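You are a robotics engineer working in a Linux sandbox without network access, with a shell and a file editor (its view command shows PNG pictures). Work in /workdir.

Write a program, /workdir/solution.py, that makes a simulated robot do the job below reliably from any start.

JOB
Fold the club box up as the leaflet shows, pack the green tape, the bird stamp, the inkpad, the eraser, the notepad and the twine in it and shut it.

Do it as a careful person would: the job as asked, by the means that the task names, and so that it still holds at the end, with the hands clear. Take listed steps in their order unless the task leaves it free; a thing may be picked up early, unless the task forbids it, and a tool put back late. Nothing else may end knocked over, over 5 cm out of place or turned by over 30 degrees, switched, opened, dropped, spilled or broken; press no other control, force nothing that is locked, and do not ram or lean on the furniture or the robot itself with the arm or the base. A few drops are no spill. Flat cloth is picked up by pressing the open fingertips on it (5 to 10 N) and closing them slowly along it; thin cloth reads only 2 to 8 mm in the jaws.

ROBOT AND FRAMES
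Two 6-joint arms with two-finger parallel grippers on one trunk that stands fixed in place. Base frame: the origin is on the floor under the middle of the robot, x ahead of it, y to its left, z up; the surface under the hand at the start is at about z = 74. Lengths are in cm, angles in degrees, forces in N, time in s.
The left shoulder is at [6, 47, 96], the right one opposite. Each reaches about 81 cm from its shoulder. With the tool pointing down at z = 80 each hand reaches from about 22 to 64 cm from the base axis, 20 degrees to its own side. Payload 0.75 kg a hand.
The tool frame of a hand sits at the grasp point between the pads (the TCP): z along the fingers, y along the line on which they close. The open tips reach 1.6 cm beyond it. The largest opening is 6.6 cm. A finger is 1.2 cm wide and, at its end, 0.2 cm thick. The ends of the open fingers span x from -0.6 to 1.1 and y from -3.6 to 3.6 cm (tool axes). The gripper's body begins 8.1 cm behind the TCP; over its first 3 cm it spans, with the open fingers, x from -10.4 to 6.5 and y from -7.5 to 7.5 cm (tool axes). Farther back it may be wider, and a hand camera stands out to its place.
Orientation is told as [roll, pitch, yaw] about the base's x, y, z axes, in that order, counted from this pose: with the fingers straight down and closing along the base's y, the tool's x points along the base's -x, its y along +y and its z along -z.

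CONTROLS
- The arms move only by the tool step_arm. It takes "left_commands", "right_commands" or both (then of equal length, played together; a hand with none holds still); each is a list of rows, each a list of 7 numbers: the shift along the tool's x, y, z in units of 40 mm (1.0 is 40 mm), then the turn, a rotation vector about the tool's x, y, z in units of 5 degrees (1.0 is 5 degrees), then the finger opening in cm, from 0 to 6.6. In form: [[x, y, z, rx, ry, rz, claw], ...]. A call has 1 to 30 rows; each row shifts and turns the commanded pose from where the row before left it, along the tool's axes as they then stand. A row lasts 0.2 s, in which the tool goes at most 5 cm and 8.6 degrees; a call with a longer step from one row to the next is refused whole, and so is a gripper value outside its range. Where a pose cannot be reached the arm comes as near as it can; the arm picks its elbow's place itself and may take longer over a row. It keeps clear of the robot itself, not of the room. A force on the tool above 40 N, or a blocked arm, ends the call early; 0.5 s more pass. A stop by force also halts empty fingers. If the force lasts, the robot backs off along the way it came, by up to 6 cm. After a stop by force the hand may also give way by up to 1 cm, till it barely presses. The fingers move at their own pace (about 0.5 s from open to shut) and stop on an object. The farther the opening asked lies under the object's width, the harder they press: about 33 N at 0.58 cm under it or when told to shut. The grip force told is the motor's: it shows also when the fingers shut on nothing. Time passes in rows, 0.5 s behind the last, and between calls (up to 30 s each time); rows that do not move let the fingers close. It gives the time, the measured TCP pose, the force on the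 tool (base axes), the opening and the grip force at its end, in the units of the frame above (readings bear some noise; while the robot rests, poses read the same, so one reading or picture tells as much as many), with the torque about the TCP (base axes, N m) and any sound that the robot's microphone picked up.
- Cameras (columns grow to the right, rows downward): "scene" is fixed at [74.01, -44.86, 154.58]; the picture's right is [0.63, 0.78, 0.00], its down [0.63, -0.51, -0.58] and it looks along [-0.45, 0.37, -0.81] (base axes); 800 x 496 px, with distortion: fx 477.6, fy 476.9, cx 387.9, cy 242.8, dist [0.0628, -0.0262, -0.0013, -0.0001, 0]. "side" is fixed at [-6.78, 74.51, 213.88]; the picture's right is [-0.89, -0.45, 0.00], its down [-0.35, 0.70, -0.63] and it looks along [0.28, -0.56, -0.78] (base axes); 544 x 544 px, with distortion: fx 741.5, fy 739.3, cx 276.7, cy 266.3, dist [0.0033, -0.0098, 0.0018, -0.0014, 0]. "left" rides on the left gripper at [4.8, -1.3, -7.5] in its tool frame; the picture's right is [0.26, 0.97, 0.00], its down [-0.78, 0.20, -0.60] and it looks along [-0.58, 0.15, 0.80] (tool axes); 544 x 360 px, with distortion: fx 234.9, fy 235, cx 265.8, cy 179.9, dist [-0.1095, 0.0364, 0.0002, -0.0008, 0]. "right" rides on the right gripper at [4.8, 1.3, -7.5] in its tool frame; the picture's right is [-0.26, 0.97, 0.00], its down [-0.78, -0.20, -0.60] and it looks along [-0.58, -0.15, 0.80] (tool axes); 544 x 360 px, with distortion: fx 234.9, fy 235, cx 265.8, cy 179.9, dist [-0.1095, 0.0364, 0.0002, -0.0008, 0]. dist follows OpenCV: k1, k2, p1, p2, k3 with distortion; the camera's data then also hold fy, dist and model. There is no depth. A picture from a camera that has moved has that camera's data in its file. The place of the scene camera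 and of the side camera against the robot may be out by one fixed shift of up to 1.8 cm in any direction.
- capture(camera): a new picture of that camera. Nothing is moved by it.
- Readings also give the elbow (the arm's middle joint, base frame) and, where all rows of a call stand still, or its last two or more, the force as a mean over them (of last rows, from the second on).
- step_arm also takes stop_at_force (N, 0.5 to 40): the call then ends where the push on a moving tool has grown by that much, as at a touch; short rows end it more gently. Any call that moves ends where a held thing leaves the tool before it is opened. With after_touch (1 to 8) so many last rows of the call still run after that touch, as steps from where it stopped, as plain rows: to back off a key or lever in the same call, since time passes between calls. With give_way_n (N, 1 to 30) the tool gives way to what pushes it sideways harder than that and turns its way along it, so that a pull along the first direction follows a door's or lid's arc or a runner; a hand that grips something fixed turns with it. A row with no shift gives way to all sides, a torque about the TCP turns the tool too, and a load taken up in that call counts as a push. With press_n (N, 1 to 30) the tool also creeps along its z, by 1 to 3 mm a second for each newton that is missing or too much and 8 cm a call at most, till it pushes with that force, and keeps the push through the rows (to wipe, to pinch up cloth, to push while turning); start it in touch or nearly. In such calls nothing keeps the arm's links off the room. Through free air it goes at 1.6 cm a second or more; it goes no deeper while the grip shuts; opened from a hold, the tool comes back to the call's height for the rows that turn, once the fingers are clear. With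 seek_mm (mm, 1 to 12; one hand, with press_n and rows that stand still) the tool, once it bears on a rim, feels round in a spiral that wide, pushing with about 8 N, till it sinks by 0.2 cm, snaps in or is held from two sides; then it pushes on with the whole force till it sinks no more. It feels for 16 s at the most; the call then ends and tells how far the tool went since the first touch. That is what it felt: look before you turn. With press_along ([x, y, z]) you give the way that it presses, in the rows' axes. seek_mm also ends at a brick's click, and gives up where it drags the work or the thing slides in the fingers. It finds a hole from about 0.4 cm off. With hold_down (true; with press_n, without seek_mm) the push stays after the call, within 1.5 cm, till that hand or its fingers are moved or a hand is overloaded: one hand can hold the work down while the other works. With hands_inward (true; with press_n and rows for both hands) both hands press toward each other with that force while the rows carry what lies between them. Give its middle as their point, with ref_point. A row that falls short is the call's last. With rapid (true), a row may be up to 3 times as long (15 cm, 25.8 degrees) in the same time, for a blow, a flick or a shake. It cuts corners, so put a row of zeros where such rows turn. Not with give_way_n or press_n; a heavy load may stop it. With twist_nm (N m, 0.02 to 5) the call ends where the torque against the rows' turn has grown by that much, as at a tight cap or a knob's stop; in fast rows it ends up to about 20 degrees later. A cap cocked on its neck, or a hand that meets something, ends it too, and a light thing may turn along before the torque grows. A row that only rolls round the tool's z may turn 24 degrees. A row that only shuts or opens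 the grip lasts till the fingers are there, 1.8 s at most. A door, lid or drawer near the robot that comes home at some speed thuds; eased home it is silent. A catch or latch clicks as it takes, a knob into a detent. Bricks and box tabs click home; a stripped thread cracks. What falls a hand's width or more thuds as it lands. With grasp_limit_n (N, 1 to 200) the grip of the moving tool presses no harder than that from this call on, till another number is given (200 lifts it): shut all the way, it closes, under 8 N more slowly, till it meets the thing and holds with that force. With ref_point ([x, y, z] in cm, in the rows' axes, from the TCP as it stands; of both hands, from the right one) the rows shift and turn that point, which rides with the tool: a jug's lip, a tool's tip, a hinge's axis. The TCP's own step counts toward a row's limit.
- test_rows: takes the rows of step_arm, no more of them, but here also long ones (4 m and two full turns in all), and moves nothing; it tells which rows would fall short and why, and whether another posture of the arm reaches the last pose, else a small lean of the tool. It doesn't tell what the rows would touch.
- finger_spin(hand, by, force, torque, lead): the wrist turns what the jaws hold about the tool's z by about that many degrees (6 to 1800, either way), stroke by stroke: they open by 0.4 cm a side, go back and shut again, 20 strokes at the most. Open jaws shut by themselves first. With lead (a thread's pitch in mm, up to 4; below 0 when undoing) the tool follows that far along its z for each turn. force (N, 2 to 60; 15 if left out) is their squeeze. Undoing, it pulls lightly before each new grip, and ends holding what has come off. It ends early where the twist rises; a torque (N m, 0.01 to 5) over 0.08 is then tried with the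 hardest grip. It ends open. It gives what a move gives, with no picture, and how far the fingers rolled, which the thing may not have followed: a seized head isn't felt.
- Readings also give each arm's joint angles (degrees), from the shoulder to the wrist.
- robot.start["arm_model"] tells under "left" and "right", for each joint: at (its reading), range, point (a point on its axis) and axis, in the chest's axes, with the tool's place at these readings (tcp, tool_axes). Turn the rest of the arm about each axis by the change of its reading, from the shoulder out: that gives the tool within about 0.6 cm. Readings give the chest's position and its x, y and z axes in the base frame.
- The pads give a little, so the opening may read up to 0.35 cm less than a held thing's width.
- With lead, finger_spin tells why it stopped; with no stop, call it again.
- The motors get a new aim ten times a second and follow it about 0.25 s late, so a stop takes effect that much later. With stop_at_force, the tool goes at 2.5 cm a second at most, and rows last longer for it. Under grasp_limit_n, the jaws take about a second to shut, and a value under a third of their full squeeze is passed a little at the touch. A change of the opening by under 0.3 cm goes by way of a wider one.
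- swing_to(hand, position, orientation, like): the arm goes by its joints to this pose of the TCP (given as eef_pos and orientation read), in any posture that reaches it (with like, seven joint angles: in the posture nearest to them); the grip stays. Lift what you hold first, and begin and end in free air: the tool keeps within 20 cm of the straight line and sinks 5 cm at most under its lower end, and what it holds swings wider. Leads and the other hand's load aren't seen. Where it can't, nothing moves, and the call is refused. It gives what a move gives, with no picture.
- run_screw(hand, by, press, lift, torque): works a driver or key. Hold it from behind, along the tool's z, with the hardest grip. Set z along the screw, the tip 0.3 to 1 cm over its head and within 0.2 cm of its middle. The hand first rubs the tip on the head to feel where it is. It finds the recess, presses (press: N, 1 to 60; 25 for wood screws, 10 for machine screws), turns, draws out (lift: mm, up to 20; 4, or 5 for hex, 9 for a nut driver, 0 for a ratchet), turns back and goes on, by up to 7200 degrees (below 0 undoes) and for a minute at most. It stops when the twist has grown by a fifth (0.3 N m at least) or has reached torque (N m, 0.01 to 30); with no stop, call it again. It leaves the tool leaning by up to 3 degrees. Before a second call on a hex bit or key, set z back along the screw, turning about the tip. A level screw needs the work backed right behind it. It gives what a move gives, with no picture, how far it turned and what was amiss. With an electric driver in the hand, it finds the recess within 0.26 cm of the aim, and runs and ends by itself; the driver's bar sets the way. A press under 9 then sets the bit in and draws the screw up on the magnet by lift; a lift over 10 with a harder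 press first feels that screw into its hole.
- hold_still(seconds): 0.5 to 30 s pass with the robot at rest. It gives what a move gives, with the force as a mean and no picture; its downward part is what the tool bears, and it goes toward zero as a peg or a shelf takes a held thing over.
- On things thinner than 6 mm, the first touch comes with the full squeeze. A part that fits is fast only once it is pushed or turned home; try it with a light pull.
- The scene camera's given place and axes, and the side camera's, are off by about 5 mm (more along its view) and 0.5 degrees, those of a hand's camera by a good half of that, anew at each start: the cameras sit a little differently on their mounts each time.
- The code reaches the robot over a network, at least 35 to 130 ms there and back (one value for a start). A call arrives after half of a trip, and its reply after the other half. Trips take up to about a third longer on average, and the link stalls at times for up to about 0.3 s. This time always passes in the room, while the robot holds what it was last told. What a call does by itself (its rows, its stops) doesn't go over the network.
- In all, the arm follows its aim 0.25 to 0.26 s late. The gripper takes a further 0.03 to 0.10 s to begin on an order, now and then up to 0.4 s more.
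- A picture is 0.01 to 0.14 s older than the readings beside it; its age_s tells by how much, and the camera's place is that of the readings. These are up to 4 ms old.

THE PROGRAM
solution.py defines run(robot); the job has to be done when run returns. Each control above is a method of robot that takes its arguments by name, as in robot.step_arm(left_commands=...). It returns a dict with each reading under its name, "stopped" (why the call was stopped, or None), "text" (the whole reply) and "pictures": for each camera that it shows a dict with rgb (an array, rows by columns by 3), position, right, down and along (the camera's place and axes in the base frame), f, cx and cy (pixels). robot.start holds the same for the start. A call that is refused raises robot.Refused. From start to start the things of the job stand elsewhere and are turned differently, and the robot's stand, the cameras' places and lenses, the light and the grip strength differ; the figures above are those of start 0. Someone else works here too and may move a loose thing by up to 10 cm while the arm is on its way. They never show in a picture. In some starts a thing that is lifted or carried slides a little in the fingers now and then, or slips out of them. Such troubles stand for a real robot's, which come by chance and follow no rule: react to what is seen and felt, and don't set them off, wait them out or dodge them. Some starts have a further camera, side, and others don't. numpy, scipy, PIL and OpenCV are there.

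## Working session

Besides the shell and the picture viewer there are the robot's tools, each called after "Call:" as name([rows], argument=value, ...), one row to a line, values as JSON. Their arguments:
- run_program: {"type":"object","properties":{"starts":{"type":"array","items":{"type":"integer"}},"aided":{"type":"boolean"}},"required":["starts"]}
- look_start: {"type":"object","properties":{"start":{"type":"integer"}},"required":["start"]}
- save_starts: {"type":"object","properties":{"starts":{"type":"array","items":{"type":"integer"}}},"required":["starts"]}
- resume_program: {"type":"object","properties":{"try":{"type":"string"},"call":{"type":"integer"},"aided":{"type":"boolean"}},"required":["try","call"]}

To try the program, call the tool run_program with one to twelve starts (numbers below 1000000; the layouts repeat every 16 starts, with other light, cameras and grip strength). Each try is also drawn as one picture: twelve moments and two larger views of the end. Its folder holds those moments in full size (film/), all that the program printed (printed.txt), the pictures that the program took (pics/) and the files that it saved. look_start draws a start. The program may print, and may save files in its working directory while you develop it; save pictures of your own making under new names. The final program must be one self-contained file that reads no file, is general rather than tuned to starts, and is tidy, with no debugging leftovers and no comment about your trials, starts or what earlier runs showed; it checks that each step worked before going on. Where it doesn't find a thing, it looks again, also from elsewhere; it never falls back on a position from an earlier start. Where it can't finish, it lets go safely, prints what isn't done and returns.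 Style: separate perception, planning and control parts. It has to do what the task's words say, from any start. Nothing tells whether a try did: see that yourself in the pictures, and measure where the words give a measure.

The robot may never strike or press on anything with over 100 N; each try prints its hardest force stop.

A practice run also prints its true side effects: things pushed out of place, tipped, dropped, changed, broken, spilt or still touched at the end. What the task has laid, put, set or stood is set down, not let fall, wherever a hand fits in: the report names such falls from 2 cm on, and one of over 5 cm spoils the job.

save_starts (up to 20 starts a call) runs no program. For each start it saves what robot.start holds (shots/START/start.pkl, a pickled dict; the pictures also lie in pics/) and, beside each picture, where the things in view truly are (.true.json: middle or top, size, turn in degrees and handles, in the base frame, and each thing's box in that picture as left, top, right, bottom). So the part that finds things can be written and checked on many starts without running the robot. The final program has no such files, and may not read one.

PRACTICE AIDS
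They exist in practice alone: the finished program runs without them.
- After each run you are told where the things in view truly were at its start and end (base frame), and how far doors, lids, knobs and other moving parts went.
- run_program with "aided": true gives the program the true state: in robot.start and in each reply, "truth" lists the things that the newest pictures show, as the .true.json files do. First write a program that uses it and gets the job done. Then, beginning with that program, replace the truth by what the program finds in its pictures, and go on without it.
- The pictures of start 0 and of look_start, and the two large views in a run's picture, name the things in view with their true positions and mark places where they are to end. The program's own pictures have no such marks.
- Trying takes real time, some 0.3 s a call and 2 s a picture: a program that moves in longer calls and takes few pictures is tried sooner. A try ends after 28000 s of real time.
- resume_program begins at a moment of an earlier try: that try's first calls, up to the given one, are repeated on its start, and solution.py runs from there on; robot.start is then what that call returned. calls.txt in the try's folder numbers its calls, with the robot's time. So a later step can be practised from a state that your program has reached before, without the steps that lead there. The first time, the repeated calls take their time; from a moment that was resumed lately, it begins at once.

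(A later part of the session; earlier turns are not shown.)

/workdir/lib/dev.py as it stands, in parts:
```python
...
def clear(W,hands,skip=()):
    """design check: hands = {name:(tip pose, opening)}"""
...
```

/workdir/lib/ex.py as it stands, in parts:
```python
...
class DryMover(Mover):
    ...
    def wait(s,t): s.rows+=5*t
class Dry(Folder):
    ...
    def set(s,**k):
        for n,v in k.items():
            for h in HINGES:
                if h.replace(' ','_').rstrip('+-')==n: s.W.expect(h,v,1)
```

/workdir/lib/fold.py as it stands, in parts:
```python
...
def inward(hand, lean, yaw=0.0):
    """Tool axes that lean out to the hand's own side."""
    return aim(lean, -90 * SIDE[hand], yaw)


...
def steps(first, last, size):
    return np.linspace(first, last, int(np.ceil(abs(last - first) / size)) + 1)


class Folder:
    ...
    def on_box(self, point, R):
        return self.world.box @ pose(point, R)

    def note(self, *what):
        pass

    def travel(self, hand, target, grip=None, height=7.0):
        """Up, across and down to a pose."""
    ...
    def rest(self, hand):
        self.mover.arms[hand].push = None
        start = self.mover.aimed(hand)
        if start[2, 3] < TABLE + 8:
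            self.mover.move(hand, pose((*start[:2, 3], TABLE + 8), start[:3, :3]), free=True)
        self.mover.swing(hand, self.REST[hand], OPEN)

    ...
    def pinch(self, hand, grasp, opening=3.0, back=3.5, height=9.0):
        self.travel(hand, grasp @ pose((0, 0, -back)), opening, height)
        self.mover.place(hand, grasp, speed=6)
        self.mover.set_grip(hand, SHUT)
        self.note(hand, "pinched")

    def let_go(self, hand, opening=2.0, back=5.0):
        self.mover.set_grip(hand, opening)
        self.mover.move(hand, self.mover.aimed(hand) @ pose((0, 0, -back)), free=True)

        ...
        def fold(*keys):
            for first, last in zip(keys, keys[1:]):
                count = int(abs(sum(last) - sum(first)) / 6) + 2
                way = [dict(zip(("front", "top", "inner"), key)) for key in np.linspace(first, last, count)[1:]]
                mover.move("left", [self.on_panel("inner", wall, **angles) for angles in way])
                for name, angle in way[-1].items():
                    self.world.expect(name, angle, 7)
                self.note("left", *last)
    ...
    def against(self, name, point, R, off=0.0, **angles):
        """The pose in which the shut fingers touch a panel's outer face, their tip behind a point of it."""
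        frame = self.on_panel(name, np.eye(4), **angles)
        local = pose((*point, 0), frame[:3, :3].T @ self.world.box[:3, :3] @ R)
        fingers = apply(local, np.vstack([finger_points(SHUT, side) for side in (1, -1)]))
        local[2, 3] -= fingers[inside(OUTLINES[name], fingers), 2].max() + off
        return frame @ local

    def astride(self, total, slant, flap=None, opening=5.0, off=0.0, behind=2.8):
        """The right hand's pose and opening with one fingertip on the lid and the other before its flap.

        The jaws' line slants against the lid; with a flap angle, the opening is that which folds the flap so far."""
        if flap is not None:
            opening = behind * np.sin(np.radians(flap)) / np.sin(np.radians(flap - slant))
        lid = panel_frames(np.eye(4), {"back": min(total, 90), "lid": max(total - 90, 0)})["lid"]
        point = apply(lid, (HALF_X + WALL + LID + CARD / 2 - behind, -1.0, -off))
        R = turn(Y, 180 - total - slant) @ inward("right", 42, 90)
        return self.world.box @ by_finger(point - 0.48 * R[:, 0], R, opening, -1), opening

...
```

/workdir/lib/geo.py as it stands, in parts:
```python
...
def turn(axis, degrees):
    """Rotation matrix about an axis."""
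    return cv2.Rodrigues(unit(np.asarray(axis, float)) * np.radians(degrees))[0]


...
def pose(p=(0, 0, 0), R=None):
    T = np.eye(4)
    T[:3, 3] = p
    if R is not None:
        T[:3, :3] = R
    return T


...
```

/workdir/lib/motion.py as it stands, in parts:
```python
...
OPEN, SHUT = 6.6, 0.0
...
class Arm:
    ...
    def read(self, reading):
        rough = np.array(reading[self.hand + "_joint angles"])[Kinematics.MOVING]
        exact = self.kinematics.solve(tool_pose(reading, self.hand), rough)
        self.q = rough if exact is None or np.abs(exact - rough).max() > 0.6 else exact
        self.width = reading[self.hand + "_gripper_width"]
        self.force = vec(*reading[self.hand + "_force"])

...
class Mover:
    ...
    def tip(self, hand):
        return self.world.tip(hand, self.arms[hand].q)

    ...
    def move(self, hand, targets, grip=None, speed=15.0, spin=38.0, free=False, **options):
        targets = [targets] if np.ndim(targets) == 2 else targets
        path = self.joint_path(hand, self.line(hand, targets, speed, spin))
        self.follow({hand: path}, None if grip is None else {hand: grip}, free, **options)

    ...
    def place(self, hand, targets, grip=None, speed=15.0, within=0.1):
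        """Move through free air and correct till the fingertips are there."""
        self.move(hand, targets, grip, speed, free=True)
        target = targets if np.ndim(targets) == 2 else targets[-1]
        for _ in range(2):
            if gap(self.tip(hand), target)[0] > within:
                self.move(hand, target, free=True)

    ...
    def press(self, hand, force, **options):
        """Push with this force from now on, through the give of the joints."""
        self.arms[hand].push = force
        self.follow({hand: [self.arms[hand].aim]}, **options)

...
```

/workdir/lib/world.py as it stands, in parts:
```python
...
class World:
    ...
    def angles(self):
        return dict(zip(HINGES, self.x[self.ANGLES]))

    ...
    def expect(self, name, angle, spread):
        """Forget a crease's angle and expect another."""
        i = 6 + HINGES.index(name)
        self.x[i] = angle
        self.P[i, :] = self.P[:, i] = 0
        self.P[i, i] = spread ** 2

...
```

```bash
cd /workdir && cat lib/vision.py lib/dev.py lib/ex.py seq.py solution.py util.py show.py t14.py
```

```text
from scipy.ndimage import gaussian_filter1d, map_coordinates
from scipy.optimize import least_squares
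from card import *

# ---------------------------------------------------------------------------------------------
# Perception: pictures
# ---------------------------------------------------------------------------------------------
TABLE = 74.0
TIP = pose((0.6, 0.0, 1.6))       # the middle of the fingertips in the robot's tool frame


class Picture:
    """One camera picture with its lens, its stated pose and its colour measures."""

    def __init__(self, camera, data):
        self.camera = camera
        self.rgb = np.asarray(data["rgb"])
        self.height, self.width = self.rgb.shape[:2]
        self.f = vec(data["f"], data.get("fy", data["f"]))
        self.centre = vec(data["cx"], data["cy"])
        self.dist = np.array(data.get("dist", np.zeros(5)), float)
        u, _, vt = np.linalg.svd(np.stack([data["right"], data["down"], data["along"]], 1))
        self.stated = pose(data["position"], u @ vt)
        self.log = np.log(cv2.GaussianBlur(self.rgb.astype(np.float32), (0, 0), 0.6) + 6)
        red, green, blue = np.moveaxis(self.log, 2, 0)
        self.pink = (red - green) + 0.45 * (blue - green)
        self.light = self.log.mean(2)
        self.red = red
        wood = (red > np.log(70)) & (blue - green < -0.22) & (red - green > 0.03) & (red - green < 0.45)
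        known = wood.mean() > 0.02
        self.pink_limit = (np.median(self.pink[wood]) if known else -0.02) + 0.125
        self.dark = np.percentile(red, 90) + np.log(0.33)

    def project(self, camera_pose, points):
        """Pixels of world points; NaN for those behind the camera or far outside its view."""
        local = apply(inverse(camera_pose), points)
        depth = np.where(local[..., 2] > 0.3, local[..., 2], np.nan)
        x, y = local[..., 0] / depth, local[..., 1] / depth
        r2 = x * x + y * y
        r2 = np.where(r2 < 1.6 * ((self.width ** 2 + self.height ** 2) / 4 / self.f[0] ** 2), r2, np.nan)
        k1, k2, p1, p2, k3 = self.dist
        k = 1 + r2 * (k1 + r2 * (k2 + r2 * k3))
        bent = np.stack([x * k + 2 * p1 * x * y + p2 * (r2 + 2 * x * x),
                         y * k + p1 * (r2 + 2 * y * y) + 2 * p2 * x * y], -1)
        return bent * self.f + self.centre

    def holds(self, pixels, margin=3):
        return ((pixels[..., 0] >= margin) & (pixels[..., 0] < self.width - margin)
                & (pixels[..., 1] >= margin) & (pixels[..., 1] < self.height - margin))

    @staticmethod
    def sample(image, pixels):
        pixels = np.nan_to_num(pixels, nan=-1.0)
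        return map_coordinates(image, [pixels[..., 1], pixels[..., 0]], order=1, mode="nearest")

    def normals(self, camera_pose, points, along, outward):
        """Pixels of edge points and the unit normals of the edges in the picture."""
        pixels = self.project(camera_pose, points)
        t = self.project(camera_pose, points + 0.02 * along) - pixels
        n = np.stack([t[:, 1], -t[:, 0]], 1)
        n /= np.linalg.norm(n, axis=1)[:, None] + 1e-12
        side = ((self.project(camera_pose, points + 0.02 * outward) - pixels) * n).sum(1)
        return pixels, n * np.where(side < 0, -1, 1)[:, None]


def finger_edges(opening):
    """Points, directions and outward sides of the fingertips' edges, in the tip frame."""
    rows = []
    for s in (1, -1):
        y = s * opening / 2
        rows += [((x, y, 0), X, (0, -s, 1)) for x in np.linspace(-0.28, 0.29, 5)]
        far, near = vec(-0.356, s * 0.097, -1), vec(0.203, s * 0.426, -1)
        for t in np.linspace(0.3, 3, 8):
            rows.append((vec(-0.47, y, 0) + t * far, far, (-1, -0.5 * s, 0)))
            rows.append((vec(0.48, y + s * 0.32, 0) + t * near, near, (1, 0.2 * s, 0)))
    return [np.array(column, float) for column in zip(*rows)]


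def mount_shift(picture, mount, opening):
    """How far a hand's camera sits from its stated place, from where it sees its own fingers."""
    points, along, outward = finger_edges(opening)
    shift = np.zeros(3)
    for reach in (16, 8, 4, 3):
        pixels, n = picture.normals(pose(shift) @ mount, points, along, outward)
        s = np.arange(-reach - 2, reach + 2.01, 0.25)
        profile = np.exp(picture.sample(picture.light, pixels[:, None] + s[:, None] * n[:, None]))
        slope = 4 * gaussian_filter1d(profile, 2, order=1, axis=1)
        found = pixels + s[slope.argmax(1)][:, None] * n
        good = slope.max(1) > 6

        def misfit(x):
            return np.r_[((picture.project(pose(x) @ mount, points) - found) * n).sum(1) * good, x / 0.6]
        shift = least_squares(misfit, shift, loss="cauchy", f_scale=reach / 6).x
    return shift, float(np.mean(good & (np.abs(misfit(shift)[:len(good)]) < 1)))


def first_hits(frames, origin, points):
    """The nearest panel on each ray from origin through a point, and its distance in ray lengths."""
    best, nearest = np.full(len(points), -1), np.full(len(points), np.inf)
    for index, name in enumerate(NAMES):
        back = inverse(frames[name])
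        o = apply(back, origin)
        d = apply(back, points) - o
        t = (CARD / 2 - o[2]) / np.where(np.abs(d[:, 2]) > 1e-9, d[:, 2], 1e-9)
        spot = o[:2] + t[:, None] * d[:, :2]
        outline = OUTLINES[name]
        near = np.flatnonzero((t > 0) & (t < nearest) & (spot >= outline[:, :2].min(0)).all(1)
                              & (spot <= outline[:, :2].max(0)).all(1))
        hit = near[inside(outline, spot[near])]
        if index == 0:
            for slot in SLOTS:
                hit = hit[~inside(np.array(slot), spot[hit])]
        best[hit], nearest[hit] = index, t[hit]
    return best, nearest


class Edges:
    """The edges of the box that a camera sees, as sample points with their picture normals."""

    def __init__(self, picture, camera_pose, frames, subset=None):
        index = np.arange(len(EDGE_PANEL)) if subset is None else subset
        panel, beyond = EDGE_PANEL[index], EDGE_BEYOND[index]
        T = np.array([frames[name] for name in NAMES])
        points = np.einsum("nij,nj->ni", T[panel, :3, :3], EDGE_POINT[index]) + T[panel, :3, 3]
        outward = np.einsum("nij,nj->ni", T[panel, :3, :3], EDGE_NORMAL[index])
        face = T[panel, :3, 2]
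        along = np.cross(outward, face)
        origin = camera_pose[:3, 3]
        distance = np.linalg.norm(points - origin, axis=1)
        ray = (points - origin) / distance[:, None]
        facing = -(ray * face).sum(1)
        across = np.cross(along, ray)
        across *= (np.sign((across * outward).sum(1)) / (np.linalg.norm(across, axis=1) + 1e-9))[:, None]
        probe = across * np.maximum(2.0 * distance / picture.f[0], 0.1)[:, None]
        hits, depths = first_hits(frames, origin, np.vstack([points - probe, points + probe]))
        inner, outer = np.split(hits, 2)
        behind = (np.split(depths, 2)[1] - 1) * distance
        fold = np.abs((face * T[outer, :3, 2]).sum(1)) < 0.95
        self.silhouette = outer < 0
        seen = (inner == panel) & (np.abs(facing) > 0.08) & (
            self.silhouette | ((outer == beyond) & fold) | ((outer != beyond) & (behind > 0.4)))
        points = points + face * (np.sign(facing) * CARD / 2)[:, None]
        points += outward * np.where((beyond >= 0) & (outer != beyond), CARD / 2, 0.0)[:, None]
        pixels, normals = picture.normals(camera_pose, points, along, across)
        seen &= picture.holds(pixels) & np.isfinite(normals).all(1)
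        self.index, self.panel, self.points = index[seen], panel[seen], points[seen]
        self.pixels, self.normals, self.silhouette = pixels[seen], normals[seen], self.silhouette[seen]
        self.gradient = np.stack([((picture.project(camera_pose, self.points + 0.01 * axis) - self.pixels)
                                   * self.normals).sum(1) / 0.01 for axis in np.eye(3)], 1)
        self.gradient = np.nan_to_num(self.gradient)

    def strengths(self, picture, offsets):
        """How much each place along each normal looks like that edge, and whether it can be seen."""
        s = np.r_[offsets[0] - 0.5 * np.arange(8, 0, -1), offsets, offsets[-1] + 0.5 * np.arange(1, 9)]
        places = self.pixels[:, None] + s[:, None] * self.normals[:, None]
        pink, light, red = (picture.sample(image, places) for image in (picture.pink, picture.light, picture.red))
        clear = (red > picture.dark) & picture.holds(places, 1)
        inner, middle, outer = np.s_[:, 3:-13], np.s_[:, 8:-8], np.s_[:, 13:-3]
        card_inside, card_outside = pink[inner] > picture.pink_limit, pink[outer] > picture.pink_limit
        colour_step = -2 * gaussian_filter1d(pink, 1.5, order=1, axis=1)[middle] / 0.035
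        light_step = np.abs(2 * gaussian_filter1d(light, 1.5, order=1, axis=1))[middle] / 0.02
        strength = np.where(self.silhouette[:, None], colour_step * (card_inside & ~card_outside),
                            light_step * (card_inside & card_outside))
        visible = clear[inner] & clear[outer]
        return strength * visible, visible
"""development harness: logging, checkpoints, overlays"""
import sys, os, pickle, time, traceback
from motion import *
from PIL import Image
np.set_printoptions(precision=2,suppress=True,linewidth=200)
SH={'left side':'side+','right side':'side-','left front ear':'front ear+','right front ear':'front ear-','left back ear':'back ear+','right back ear':'back ear-','front wall':'front','wall top':'top','inner wall':'inner','back wall':'back','lid':'lid','lid flap':'flap','left lid wing':'wing+','right lid wing':'wing-'}
def log(*a):
    with open('log.txt','a') as f: print(*[np.round(x,2) if isinstance(x,(float,np.floating)) else x for x in a],file=f)
class Link:
    def __init__(s,robot,calls=0): s._r=robot; s.calls=calls; s.start=robot.start; s.Refused=robot.Refused; s.truth=robot.start.get('truth'); s.last=robot.start
    def __getattr__(s,n):
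        if n.startswith('_'): raise AttributeError(n)
        def f(**k):
            s.calls+=1; r=getattr(s._r,n)(**k); s.truth=r.get('truth',s.truth)
            if 'time_s' in r: s.last=r
            if r.get('stopped') or any('out of reach' in key for key in r): log('   STOP',s.calls,[l[:260] for l in r['text'].split('\n') if 'stop' in l or 'reach' in l or 'note' in l])
            for key in r:
                if 'sound' in key or 'heard' in key or 'microphone' in key: log('   SOUND',key,r[key])
            return r
        return f
def tstr(link):
    o=[]
    for t in link.truth or []:
        if t['name']=='club box': o.append('box %s %s t%s'%(t['centre'],t['yaw'],t['tilt']))
        elif 'now' in t and abs(t['now'])>.4: o.append('%s=%.0f'%(SH.get(t['name'][9:],t['name']),t['now']))
    return ' '.join(o)
def tang(link): return {SH[t['name'][9:]]:t['now'] for t in link.truth or [] if 'now' in t and t['name'][9:] in SH}
def overlay(W,p,e=None,k=1):
    im=p.rgb.copy()
    if k!=1: im=cv2.resize(im,None,fx=k,fy=k,interpolation=cv2.INTER_CUBIC)
    if e is None: e=Edges(p,W.camera_pose(p),W.frames()); e.found=e.visible=np.ones(len(e.pixels),bool)
    for u,f,v,s in zip(e.pixels,e.found,e.visible,e.silhouette):
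        cv2.circle(im,(int((u[0]+.5)*k),int((u[1]+.5)*k)),1,((0,150,0) if s else (0,0,255)) if f else (255,0,0) if v else (120,120,120),-1)
    return im
def aim(tilt,az,yaz):
    a=np.radians(az); return turn([np.sin(a),-np.cos(a),0],tilt)@turn(Z,yaz)@TOOL_DOWN
class Dev:
    def __init__(s,robot,resume=None):
        if resume:
            s.W,arms,calls=pickle.load(open('/workdir/runs/%s.ck'%resume,'rb')); s.link=Link(robot,calls)
            s.M=Mover.__new__(Mover); s.M.robot,s.M.world,s.M.arms,s.M.reading=s.link,s.W,arms,robot.start; return
        s.link=Link(robot); st=robot.start; s.W=W=World(st); s.M=Mover(s.link,W,st)
        pics=[Picture(c,p) for c,p in st['pictures'].items()]
        for p in pics:
            if p.camera in HANDS: log('mount',W.set_mount(p.camera,p,st),W.shift[p.camera]); W.attach(p,s.M.arms[p.camera].q)
        t=[t for t in st['truth'] if t['name']=='club box'][0]; W.x[:2]=t['centre'][:2]; W.x[5]=t['yaw']+90
        W.P[0,0]=W.P[1,1]=.05**2; W.P[5,5]=.3**2
        log('fit',W.update(pics),W.x[:6])
    def ck(s,name):
        pickle.dump((s.W,s.M.arms,s.link.calls),open(name+'.ck','wb')); log('CK',name,s.link.calls)
    def B(s,p,R=None): return s.W.box@pose(p,R)
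    def st(s,h,tag=''):
        a=s.M.arms[h]; Bi=inverse(s.W.box)
        log(s.link.calls,tag,h[0],'tip',(Bi@s.M.tip(h))[:3,3],'F',Bi[:3,:3]@a.force,'w',a.width,'|',tstr(s.link))
    def look(s,*cams,fit=True):
        ps=[s.M.picture(c) for c in cams]
        pickle.dump((s.W,ps,s.link.truth),open('look%03d.pk'%s.link.calls,'wb'))
        if fit:
            q=s.W.update(ps); log(s.link.calls,'look',cams,q,s.W.x[:6],{k:round(v) for k,v in s.W.angles.items() if abs(v)>.5},'|',tstr(s.link))
        for i,p in enumerate(ps): Image.fromarray(overlay(s.W,p,s.W.edges[i]) if fit else p.rgb).save('o%03d_%s.png'%(s.link.calls,p.camera))
        return ps
def guard(f):
    def run(robot):
        try: f(robot)
        except Exception: log("ERR",[(f.name,f.lineno) for f in traceback.extract_tb(sys.exc_info()[2])],traceback.format_exc().strip().split("\n")[-1][:300])
    return run
def startno(): return int(os.getcwd().split('start')[-1].split('_')[0].split('/')[0])
def tbox(link):
    t=[t for t in link.truth or [] if t['name']=='club box']
    return t[0] if t else None
def record(d):
    """log command minus reading and joint torques after each follow"""
    M=d.M; old=M.follow; data=[]
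    def follow(paths,*a,**k):
        old(paths,*a,**k)
        for h in paths:
            arm=M.arms[h]; T,J=arm.kinematics.jacobian(arm.q); r=M.reading
            tau=np.degrees(J[:3]).T@np.array(r[h+'_force'])/100+J[3:].T@np.array(r[h+'_ft_torque'])
            data.append((h,arm.command-arm.q,tau,arm.q.copy()))
        pickle.dump(data,open('stiff.pk','wb'))
    M.follow=follow
from shape import *
from scipy.spatial import cKDTree
def clear(W,hands,skip=()):
    """design check: hands = {name:(tip pose, opening)}"""
    out=[]; P={h:apply(T,hand_points(w)) for h,(T,w) in hands.items()}; F=W.frames()
    for h,p in P.items():
        T=hands[h][0]; wrist=apply(T,[-.6,0,-21.6]); nb=len(BODY_POINTS)
        plat=np.hypot(np.maximum(p[:,0]-17,0),np.maximum(p[:,2]-83.3,0)).min()
        ds={n:panel_distance(n,F[n],p).min() for n in NAMES if n not in skip}
        out.append('%s reach %.0f plat %.1f low %.2f body %.1f %s'%(h[0],np.linalg.norm(wrist-W.kinematics[h].shoulder),plat,p[:,2].min()-74,p[-nb:,2].min()-74,' '.join('%s:%.1f'%(n,v) for n,v in ds.items() if v<.8)))
    if len(P)==2: out.append('hands %.1f'%cKDTree(P['left']).query(P['right'])[0].min())
    return ' | '.join(out)
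"""dev wrapper of the folder: truth logging, dry runs"""
from dev import *
from fold import *
class F(Folder):
    def __init__(s,robot,resume=None):
        s.d=Dev(robot,resume); s.link=s.d.link; s.W=s.world=s.d.W; s.M=s.mover=s.d.M; s.ck=s.d.ck; s.last={}
    def note(s,h,*tag):
        a=s.M.arms[h]; Bi=inverse(s.W.box); t=tbox(s.link); A=tang(s.link)
        ch=' '.join('%s=%.0f'%(k,v) for k,v in A.items() if abs(v-s.last.get(k,0))>1.5); s.last.update({k:v for k,v in A.items() if abs(v-s.last.get(k,0))>1.5})
        log(s.link.calls,*tag,h[0],(Bi@s.M.tip(h))[:3,3],'F',(Bi[:3,:3]@a.force).round().astype(int),'w',a.width,s.M.reading.get(h+'_grip_force'),'|',t and '%s %s %s'%(t['centre'],t['yaw']+90,t['tilt'] or ''),ch)
    def snap(s,*cams):
        for c in cams: Image.fromarray(s.M.picture(c).rgb).save('s%03d_%s.png'%(s.link.calls,c))
    def look(s,*cams,shift=.4,yaw=1.5):
        W=s.W; W.loosen(shift,yaw)
        for k,v in tang(s.link).items():
            if abs(v)>1.5 or abs(W.angles[k])>1.5: W.expect(k,v,4)
        ps=[s.M.picture(c) for c in cams]; pickle.dump((W,ps,s.link.truth),open('look%03d.pk'%s.link.calls,'wb'))
        q=W.update(ps); t=tbox(s.link); A=tang(s.link)
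        log(s.link.calls,'look',*cams,q,W.x[[0,1,5]],t and (t['centre'][:2],t['yaw']+90),' '.join('%s:%.0f/%.0f'%(k,W.angles[k],v) for k,v in A.items() if abs(v)>1.5))
        for i,p in enumerate(ps): Image.fromarray(overlay(W,p,W.edges[i])).save('o%03d_%s.png'%(s.link.calls,p.camera))
class DryMover(Mover):
    def follow(s,paths,grips=None,free=False,**o):
        for h,path in paths.items():
            a=s.arms[h]; g=list(np.atleast_1d((grips or {}).get(h,a.grip))); g=(g+g[-1:]*len(path))[:len(path)]
            if 'grasp_limit_n' in o and g[-1]==0: g=[6.1]*len(path)
            for i,(q,w) in enumerate(zip(path,g)):
                a.q=a.aim=q; a.width=a.grip=w
                if i%s.every==0 or i==len(path)-1: s.scan(h)
            s.rows+=len(path)+3
    def scan(s,h):
        W=s.world; T=s.tip(h); p=apply(T,hand_points(s.arms[h].width)); o=OTHER[h]; F_=W.frames(); nb=len(BODY_POINTS)
        v={'reach':60.5-np.linalg.norm(apply(T,[-.6,0,-21.6])-W.kinematics[h].shoulder),'plat':np.hypot(np.maximum(p[:,0]-17,0),np.maximum(p[:,2]-83.3,0)).min(),
           'body':p[-nb:,2].min()-74,'hands':cKDTree(apply(s.tip(o),hand_points(s.arms[o].width))).query(p[::3])[0].min()}
        v.update({n:panel_distance(n,F_[n],p[p[:,2]<95]).min() for n in NAMES if (p[:,2]<95).any()})
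        for k,x in v.items(): s.worst[k]=min(x,s.worst.get(k,99))
    def wait(s,t): s.rows+=5*t
class Dry(Folder):
    def __init__(s,box=None,start=5):
        sys.path.append('/workdir'); from util import load
        st=load(start); s.W=s.world=W=World(st); s.M=s.mover=DryMover(None,W,st); s.M.worst={}; s.M.rows=0; s.M.every=2
        B=s.WORK_POSE if box is None else box; W.x[:2]=B[:2,3]; W.x[5]=to_rotvec(B[:3,:3])[2]
    def note(s,h,*tag):
        w=s.M.worst; print('%4.0f'%(s.M.rows/5),h[0],*[round(x,1) if isinstance(x,float) else x for x in tag],'|',' '.join('%s %.1f'%(k,v) for k,v in w.items() if v<{'reach':6,'plat':4,'body':3,'hands':6}.get(k,.5))); s.M.worst={}
    def look(s,*a,**k): pass
    def ck(s,n): pass
    def set(s,**k):
        for n,v in k.items():
            for h in HINGES:
                if h.replace(' ','_').rstrip('+-')==n: s.W.expect(h,v,1)
from ex import *
def back_flap(f,goal=140):
    f.pinch('right',f.tray_grasp('right',0)); f.carry_tray('right',pose((28.5,-3.5,74),turn(Z,-5))); f.look('scene','left','right'); f.raise_back(); after_back(f,goal)
def after_back(f,goal=140):
    f.let_go('right',3.0); f.rest('right'); f.rest('left'); f.look('scene','left','right'); f.ck('h'); flap(f,goal)
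def flap(f,goal=140):
    f.fold_flap(goal); f.note('right','out'); f.rest('right'); f.rest('left'); f.look('scene','right'); f.ck('i')
def wings(f):
    for h in ('right','left'):
        f.fold_wing(h); f.rest(h); f.rest(OTHER[h]); f.look('scene',h)
    f.ck('k')
    f.set_down('right'); f.carry_tray('right',pose((37,-4,74),turn(Z,-3))); f.let_go('right'); f.rest('right'); f.look('scene','left','right'); f.ck('l')
def closing(f):
    f.pinch('right',f.tray_grasp('right',0)); f.carry_tray('right',pose((36,-4,74),turn(Z,-40))); f.let_go('right'); f.rest('right'); f.look('scene','left','right'); f.ck('m')
    f.close_lid(); f.rest('right'); f.rest('left'); f.M.wait(5); f.look('scene','left','right'); f.note('left','end'); f.ck('n')
import sys; sys.path[:0]=['/workdir/lib','/workdir']
from seq import *
@guard
def run(robot):
    f=F(robot,'040_start5/l')
    f.close_lid(); f.rest('right'); f.rest('left'); f.M.wait(5); f.look('scene','left','right'); f.note('left','end'); f.ck('m')
import numpy as np, cv2, pickle, json
from PIL import Image
def load(s): return pickle.load(open(f'/workdir/shots/{s}/start.pkl','rb'))
def truth(s):
    d={}
    import glob
    for f in glob.glob(f'/workdir/shots/{s}/pics/*.true.json'):
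        for t in json.load(open(f))['things']: d.setdefault(t['name'],t)
    return d
def proj(p,P):
    P=np.asarray(P,float); d=P-np.asarray(p['position'])
    x=d@np.asarray(p['right']); y=d@np.asarray(p['down']); z=d@np.asarray(p['along'])
    x=x/z;y=y/z; k1,k2,p1,p2,k3=p['dist']; r2=x*x+y*y; k=1+k1*r2+k2*r2*r2+k3*r2**3
    xd=x*k+2*p1*x*y+p2*(r2+2*x*x); yd=y*k+p1*(r2+2*y*y)+2*p2*x*y
    return np.stack([p['f']*xd+p['cx'],p['fy']*yd+p['cy']],-1)
def ortho(p,x0,x1,y0,y1,z=74,s=15):
    xs=np.arange(x1,x0,-1/s); ys=np.arange(y1,y0,-1/s)
    X,Y=np.meshgrid(xs,ys,indexing='ij')
    uv=proj(p,np.stack([X,Y,np.full_like(X,z)],-1)).astype(np.float32)
    return cv2.remap(p['rgb'],uv[...,0],uv[...,1],cv2.INTER_CUBIC)
def save(n,a): Image.fromarray(np.ascontiguousarray(a)).save('/workdir/v/'+n+'.png')
def grid(ims,cols):
    h=max(i.shape[0] for i in ims); w=max(i.shape[1] for i in ims)
    rows=(len(ims)+cols-1)//cols
    G=np.zeros((rows*h,cols*w,3),np.uint8)
    for k,i in enumerate(ims): G[k//cols*h:k//cols*h+i.shape[0],k%cols*w:k%cols*w+i.shape[1]]=i
    return G
import sys,glob
from util import *
# show.py rundir cols scale pattern...
d=sys.argv[1]; cols=int(sys.argv[2]); k=float(sys.argv[3]); ims=[]
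for pat in sys.argv[4:]:
    crop=None
    if '@' in pat: pat,c=pat.split('@'); crop=list(map(int,c.split(',')))
    for f in sorted(glob.glob('runs/%s/%s'%(d,pat))):
        a=np.array(Image.open(f).convert('RGB'))
        if crop: a=a[crop[1]:crop[3],crop[0]:crop[2]]
        elif 'left' in f or 'right' in f: a=a[::-1,::-1]
        s=k*544/a.shape[1]; a=cv2.resize(np.ascontiguousarray(a),None,fx=s,fy=s,interpolation=cv2.INTER_AREA if s<1 else cv2.INTER_CUBIC)
        cv2.putText(a,f.split('/')[-1][:-4],(4,14),0,.5,(0,255,255),1); ims.append(a)
save('a',grid(ims,cols))
import sys; sys.path[:0]=['lib']
from seq import *
for fl in (75,):
  f=Dry(pose((36,-4,74),turn(Z,-3))); f.set(side=89,front_ear=90,back_ear=87,front=90,top=81,inner=99,back=42,wing=90,flap=fl); f.rest('left'); f.rest('right'); f.M.worst={}
  f.note=lambda h,*a: print(*a,f.M.arms[h].q.round(),round(f.M.arms[h].grip,1),clear(f.W,{k:(f.M.tip(k),f.M.arms[k].grip) for k in HANDS}))
  closing(f)
```

View /workdir/start0/pics/000_scene.png

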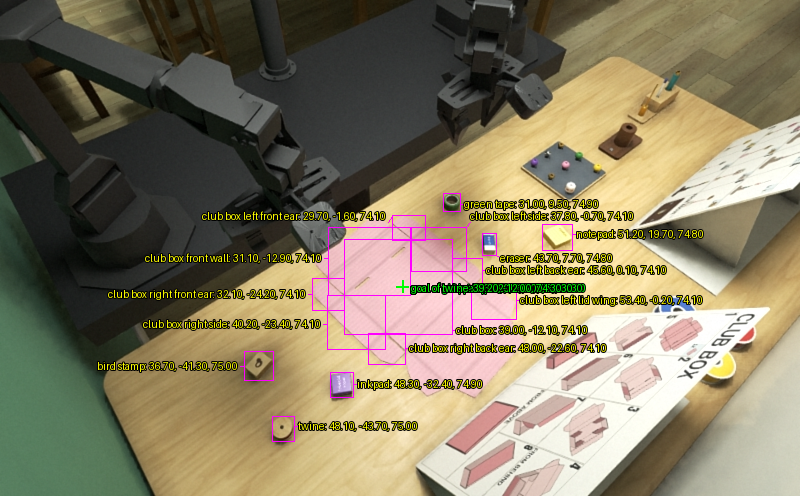

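```bash
cd /workdir && ls runs | tail -12 && ls v && cat runs/043_start5/log.txt && ls runs/043_start5 && cat shots/5/pics/*scene*.true.json | head -c 5000
```

```text
032_start5
033_start5
034_start5
035_start5
036_start5
037_start5
038_start5
039_start5
040_start5
041_start5
042_start5
043_start5
a.png
all1.png
all2.png
b.png
leaf.png
o0.png
451 pinned l [-5.46  7.46  4.89] F [ 1 -3 21] w 0.0 25.0 | [36.8, -4.3, 74.3] -3.0 2 side+=89 top=81 front=89 inner=98 back ear+=85 back=43 wing+=89 side-=89
456 under r [17.61 -7.05  6.84] F [-7 -4  3] w 0.0 23.4 | [36.8, -4.3, 74.4] -3.0 3 wing-=88 flap=98
457 90 r [ 6.11 -6.18 13.4 ] F [ 9  4 -5] w 0.0 23.6 | [37.0, -4.2, 74.8] -2.0 7 lid=5 back ear-=89
458 148 r [-1.27 -5.97 10.23] F [ 6  4 -2] w 0.0 23.2 | [37.0, -4.3, 75.3] -3.0 12 lid=53
459 landed r [-2.42 -6.12  8.03] F [1 0 4] w 0.0 23.5 | [35.7, -4.5, 74.1] -10.0  lid=65
460 off l [-5.86  7.65  6.  ] F [ 3 -3 -5] w 0.0 24.8 | [35.7, -4.5, 74.1] -11.0  
465 lifted r [-2.17 -5.98  8.87] F [ 0  2 -4] w 0.0 23.6 | [35.8, -4.4, 74.1] -14.0  lid=60
466 poked l [-4.61  4.95  6.22] F [-4  5  2] w 0.0 25.0 | [35.8, -4.4, 74.1] -14.0  
467 in r [-2.68 -6.06  7.66] F [1 1 4] w 0.0 23.4 | [35.9, -4.5, 74.1] -15.0  lid=67
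469 174 r [-2.31 -6.04  7.28] F [ -1 -10  23] w 0.0 23.6 | [35.9, -4.4, 74.1] -15.0  lid=75 flap=90
470 181 r [-2.14 -5.47  7.26] F [ -6 -14  26] w 0.0 23.6 | [36.1, -3.8, 74.1] -15.0  
472 pressed r [-2.16 -5.4   7.19] F [ 3 -2 35] w 0.0 23.2 | [36.1, -3.7, 74.1] -15.0  top=91 inner=88
473 eased r [-2.53 -5.56  7.26] F [4 3 1] w 0.0 23.0 | [35.8, -3.9, 74.1] -16.0  
474 off r [-3.01 -6.12  9.29] F [ 0  0 -5] w 0.0 23.2 | [34.4, -4.1, 74.1] -23.0  lid=61
480 look scene left right 0.18 [36.55 -4.48 -3.21] ([30.7, -4.7], -42.0) wing-:88/88 side+:89/89 back ear-:88/88
480 end l [-6.02 24.49 14.23] F [ 4 -3 -3] w 6.6 0.0 | [30.7, -4.7, 74.1] -42.0  
CK m 480
calls.txt
film
film.png
log.txt
look480.pk
m.ck
o480_left.png
o480_right.png
o480_scene.png
pics
printed.txt
solution.py
{"time_s": 0.0, "things": [{"name": "club box", "centre": [34.8, -8.9, 74.1], "size": [18.3, 11.3, 0.3], "yaw": -97.0, "tilt": 0, "foot_top_z": [74.0, 74.3], "box": [315, 243, 429, 336]}, {"name": "green tape", "centre": [51.4, 9.8, 74.9], "size": [3.6, 3.6, 1.8], "yaw": 176.0, "tilt": 0, "foot_top_z": [74.0, 75.8], "box": [334, 398, 362, 430]}, {"name": "club box inside", "top": [34.9, -8.9, 74.3], "size": [15.6, 7.6], "yaw": -97.0}, {"name": "bird stamp", "centre": [48.2, -32.4, 75.0], "size": [3.6, 2.8, 2.0], "yaw": -174.0, "tilt": 0, "foot_top_z": [74.0, 76.0], "box": [218, 228, 245, 252]}, {"name": "inkpad", "centre": [33.7, -33.4, 74.9], "size": [3.3, 3.3, 1.9], "yaw": -136.0, "tilt": 0, "foot_top_z": [74.0, 75.9], "box": [289, 198, 311, 218]}, {"name": "eraser", "centre": [32.4, 21.2, 74.8], "size": [4.2, 2.2, 1.6], "yaw": -60.0, "tilt": 0, "foot_top_z": [74.0, 75.6], "box": [495, 386, 531, 415]}, {"name": "notepad", "centre": [61.3, 8.1, 74.8], "size": [4.0, 4.0, 1.6], "yaw": -108.0, "tilt": 0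, "foot_top_z": [74.0, 75.6], "box": [256, 425, 295, 469]}, {"name": "twine", "centre": [30.8, -27.5, 75.0], "size": [3.2, 3.2, 2.0], "yaw": -108.0, "tilt": 0, "foot_top_z": [74.0, 76.0], "box": [321, 208, 339, 227]}, {"name": "club box left side", "centre": [36.1, 2.4, 74.1], "moves": "turns", "axis": [0.99, -0.12, 0.0], "pivot": [35.8, 0.2, 74.1], "now": 0.0, "shut_open": [90.0, 0.0], "box": [368, 308, 443, 355]}, {"name": "club box left front ear", "centre": [28.0, 3.4, 74.1], "handles": [[25.7, 2.7, 74.1]], "moves": "turns", "axis": [0.12, 0.99, 0.0], "pivot": [30.8, 3.1, 74.1], "now": -0.0, "shut_open": [90.0, 0.0], "box": [428, 296, 470, 327]}, {"name": "club box right back ear", "centre": [41.2, -21.2, 74.1], "handles": [[43.2, -21.0, 74.1]], "moves": "turns", "axis": [-0.12, -0.99, 0.0], "pivot": [38.7, -20.9, 74.1], "now": 0.0, "shut_open": [90.0, 0.0], "box": [281, 250, 317, 274]}, {"name": "club box left back ear", "centre": [43.9, 1.5, 74.1], "handles": [[45.7, 0.3, 74.1]], "moves": "turns", "axis": [-0.12, -0.99, 0.0], "pivot": [41.4, 1.9, 74.1], "now": 0.0, "shut_open": [90.0, 0.0], "box": [338, 336, 381, 364]}, {"name": "club box right lid wing", "centre": [49.0, -21.0, 74.1], "handles": [[49.9, -22.4, 74.1]], "moves": "turns", "axis": [-0.99, 0.12, 0.0], "pivot": [49.0, -19.4, 74.1], "now": 0.0, "shut_open": [90.0, 0.0], "box": [236, 271, 288, 295]}, {"name": "club box right side", "centre": [33.4, -20.3, 74.1], "moves": "turns", "axis": [-0.99, 0.12, 0.0], "pivot": [33.7, -18.0, 74.1], "now": 0.0, "shut_open": [90.0, 0.0], "box": [306, 230, 372, 264]}, {"name": "club box front wall", "centre": [26.9, -8.0, 74.1], "moves": "turns", "axis": [0.12, 0.99, 0.0], "pivot": [29.1, -8.3, 74.1], "now": -0.0, "shut_open": [90.0, 0.0], "box": [373, 235, 454, 308]},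 {"name": "club box wall top", "centre": [24.3, -7.7, 74.1], "moves": "turns", "axis": [0.12, 0.99, 0.0], "pivot": [24.7, -7.7, 74.1], "now": -0.0, "shut_open": [90.0, 0.0], "box": [396, 235, 454, 297]}]}
```

View /workdir/v/leaf.png

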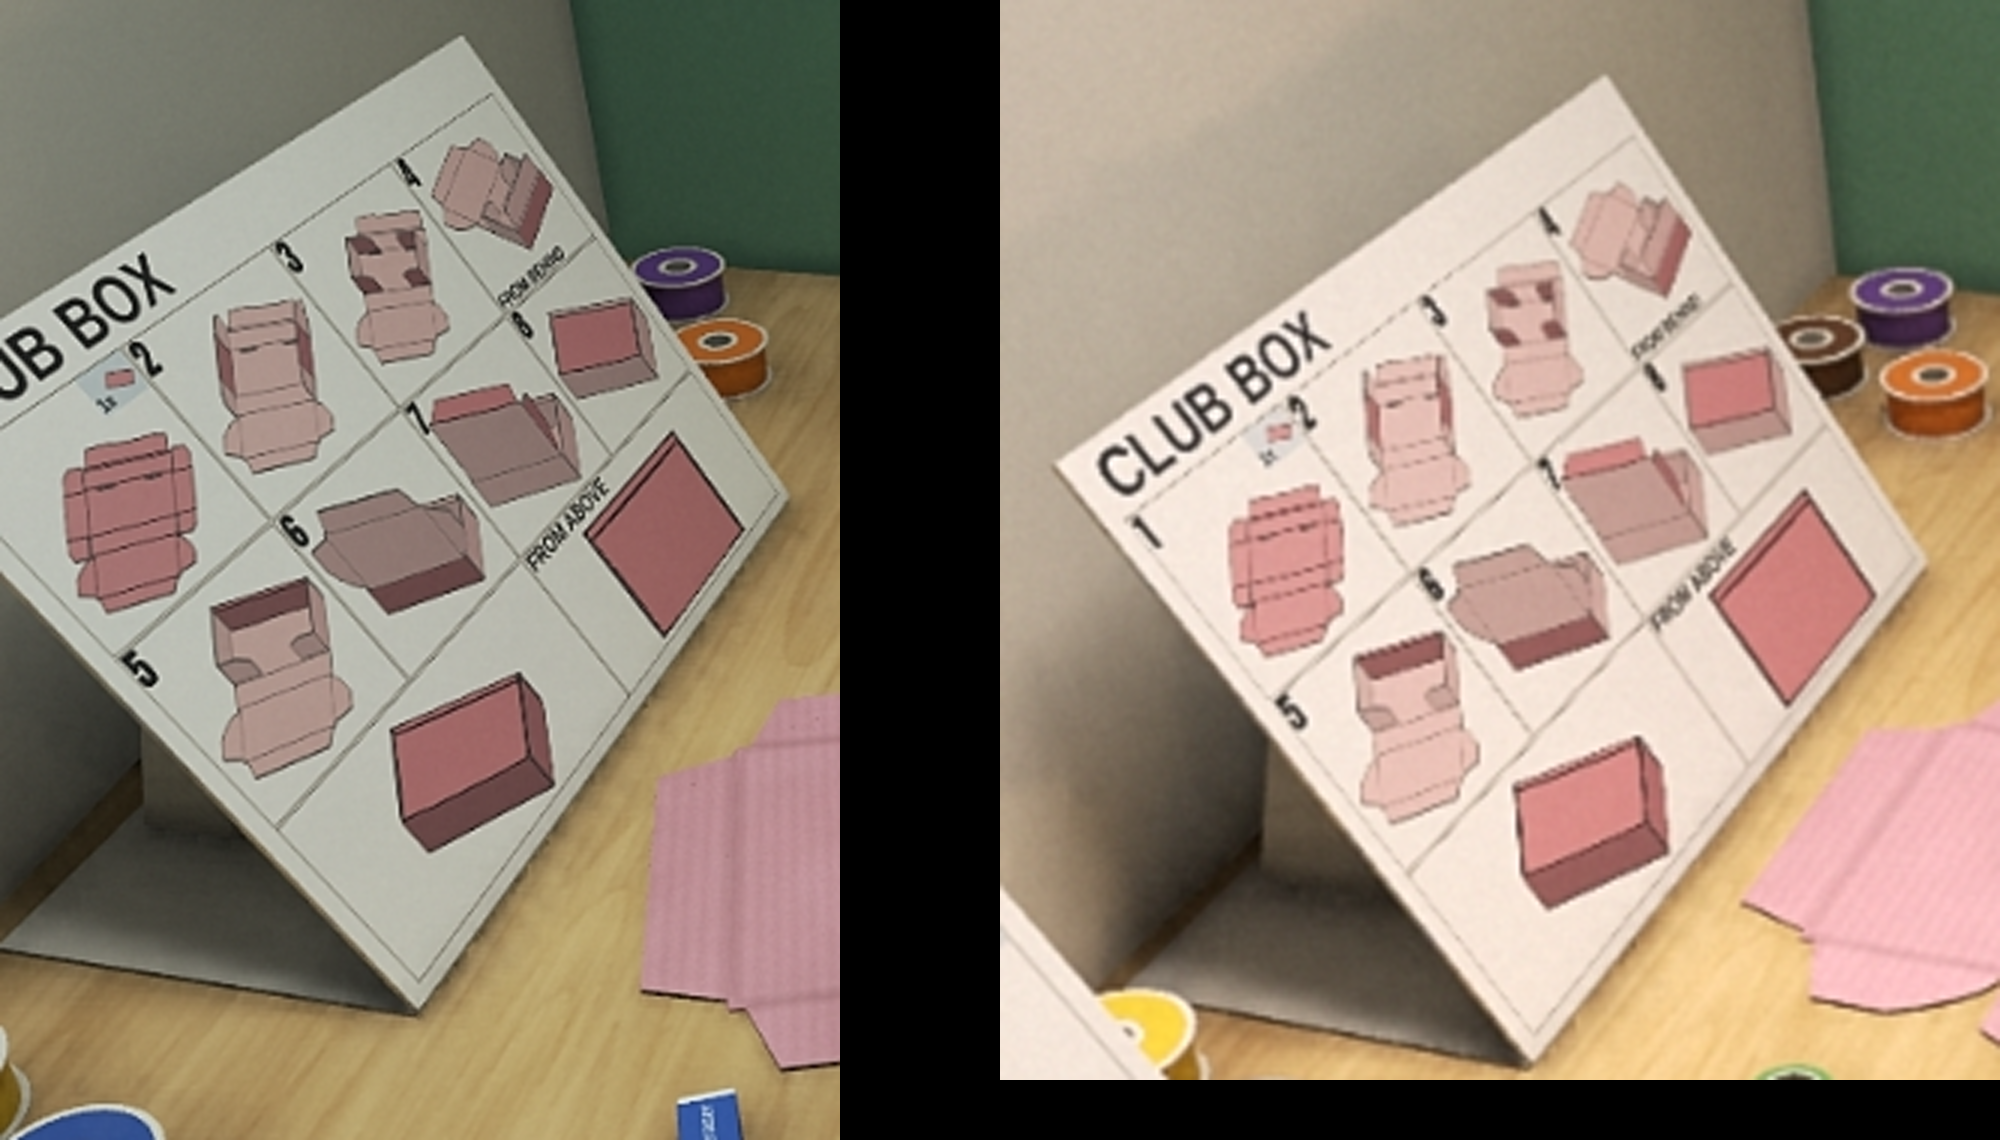

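View /workdir/runs/043_start5/film.png

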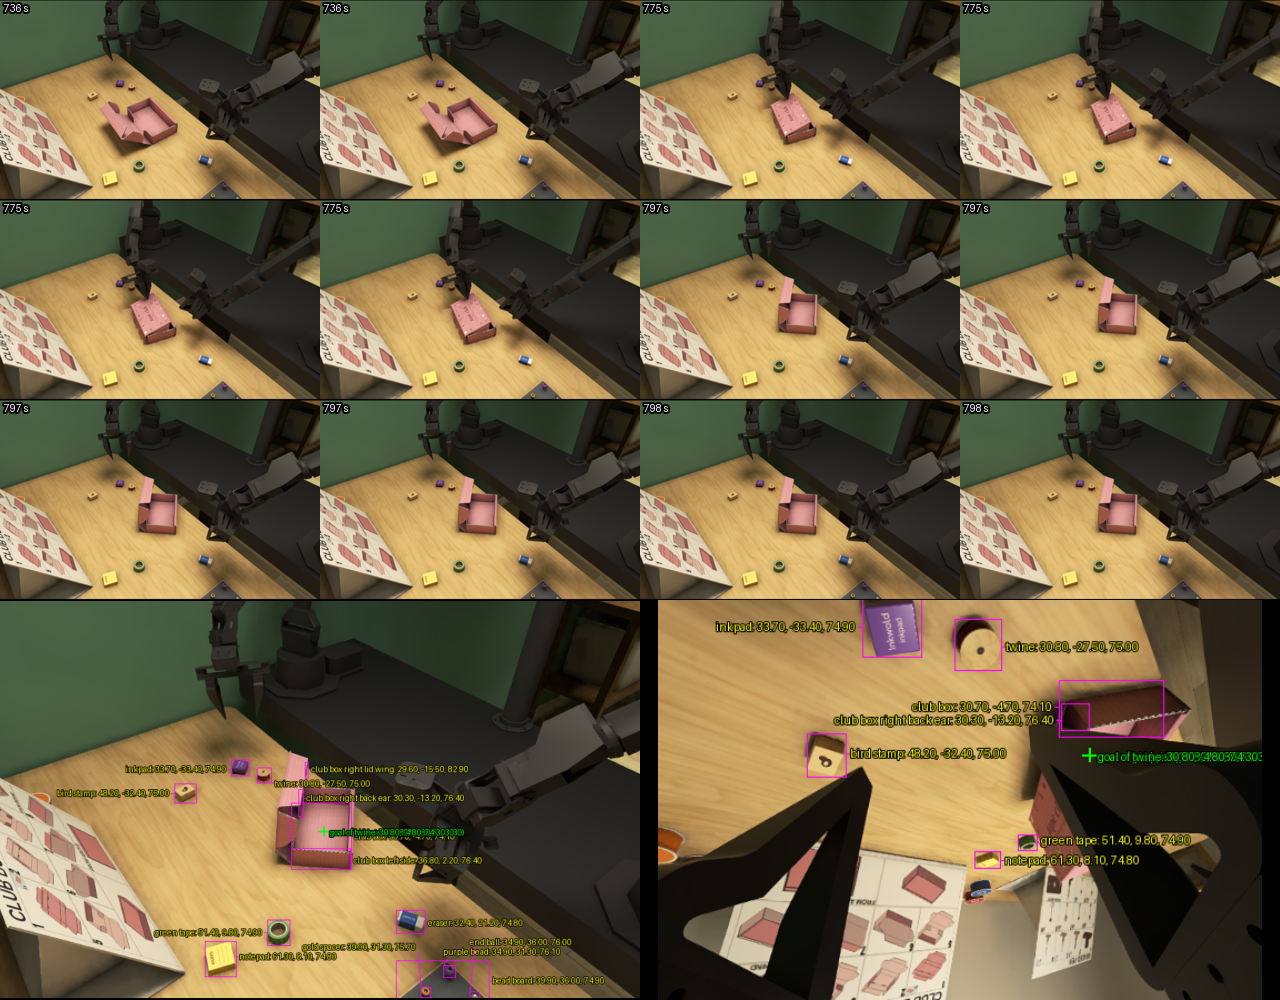

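```bash
cd /workdir && python3 - <<'E'
s=open('lib/fold.py').read()
i=s.index('    def astride(')
s=s[:i]+'''    def on_lid(self, total, off=0.0, radius=7.0, along=0.0, back=90.0):
        """The right hand's pose with its shut fingers behind the lid, which has turned so far in all."""
        back = min(total, back)
        R = turn(Y, np.interp(total, (45, 90, 140), (22, 16, 0))) @ inward("right", 42, 0)
        return self.against("lid", (HALF_X + WALL + radius, along), R, off, back=back, lid=total - back)

    def close_lid(self, release=152, radius=7.0, back=86, hold=8.0):
        mover, first = self.mover, self.world.angles["back"]
        grasp = self.on_box((-5.33, 7.3, 3.5), inward("left", 38, -90))
        self.pinch("left", grasp, 2.6, 3.5)
        mover.press("left", -hold * Z)
        self.travel("right", pose(4 * Z) @ self.on_lid(first, 1.5, radius), SHUT, 15)
        mover.place("right", self.on_lid(first, 1.0, radius), speed=6)
        self.note("right", "ready")
        last = first

        def push(total, back=90):
            nonlocal last
            mover.move("right", [self.on_lid(a, 0, radius, 0, back) for a in steps(last, total, 8)[1:]], speed=4)
            self.world.expect("back", min(total, 90), 5)
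            self.world.expect("lid", max(total - 90, 0), 5)
            last = total
            self.note("right", total)
        for total in (70, 95, 120, 140, release):
            push(total)
        mover.arms["left"].push = None
        self.let_go("left", 1.8, 5)
        self.note("left", "off")
        for total in (157, 162, 167):
            push(total, back)
        for total in (174, 181):
            push(total)
        mover.press("right", -10 * Z)
        mover.wait(6)
        self.note("right", "pressed")
        mover.arms["right"].push = None
        mover.move("right", self.on_lid(180, 1.0, radius), speed=2)
        self.note("right", "eased")
        mover.move("right", self.on_lid(180, 4.0, radius), speed=3)
        self.note("right", "off")
'''
open('lib/fold.py','w').write(s)
E
cat > t14.py <<'E'
import sys; sys.path[:0]=['lib']
from seq import *
for yaw in (-3,):
  f=Dry(pose((36,-4,74),turn(Z,yaw))); f.set(side=89,front_ear=90,back_ear=87,front=90,top=81,inner=99,back=42,wing=90,flap=100); f.rest('left'); f.rest('right'); f.M.worst={}
  f.note=lambda h,*a: print(*a,f.M.arms[h].q.round(),round(f.M.arms[h].grip,1),clear(f.W,{k:(f.M.tip(k),f.M.arms[k].grip) for k in HANDS}))
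  f.close_lid()
E
python3 t14.py
```

```text
pinched [  50.   32.  109.   71.   26. -105.] 0.0 l reach 40 plat 7.0 low 3.20 body 7.0 front:0.0 top:0.0 inner:0.0 side+:0.0 front ear+:0.0 | r reach 29 plat 13.4 low 13.53 body 20.2  | hands 28.5Traceback (most recent call last):
  File "/workdir/t14.py", line 6, in <module>
    f.close_lid()
    ~~~~~~~~~~~^^
  File "/workdir/lib/fold.py", line 364, in close_lid
    self.travel("right", pose(4 * Z) @ self.on_lid(first, 1.5, radius), SHUT, 15)
    ~~~~~~~~~~~^^^^^^^^^^^^^^^^^^^^^^^^^^^^^^^^^^^^^^^^^^^^^^^^^^^^^^^^^^^^^^^^^^
  File "/workdir/lib/fold.py", line 70, in travel
    self.mover.place(hand, [T for T, end in zip(way, (start, target)) if T[2, 3] > end[2, 3] + 0.2] + [target], grip)
    ~~~~~~~~~~~~~~~~^^^^^^^^^^^^^^^^^^^^^^^^^^^^^^^^^^^^^^^^^^^^^^^^^^^^^^^^^^^^^^^^^^^^^^^^^^^^^^^^^^^^^^^^^^^^^^^^^
  File "/workdir/lib/motion.py", line 178, in place
    self.move(hand, targets, grip, speed, free=True)
    ~~~~~~~~~^^^^^^^^^^^^^^^^^^^^^^^^^^^^^^^^^^^^^^^
  File "/workdir/lib/motion.py", line 163, in move
    path = self.joint_path(hand, self.line(hand, targets, speed, spin))
  File "/workdir/lib/motion.py", line 90, in joint_path
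    raise Trouble(f"the {hand} hand cannot reach {np.round(target[:3, 3], 1)}")
motion.Trouble: the right hand cannot reach [53.7 -4.9 81.9]
```

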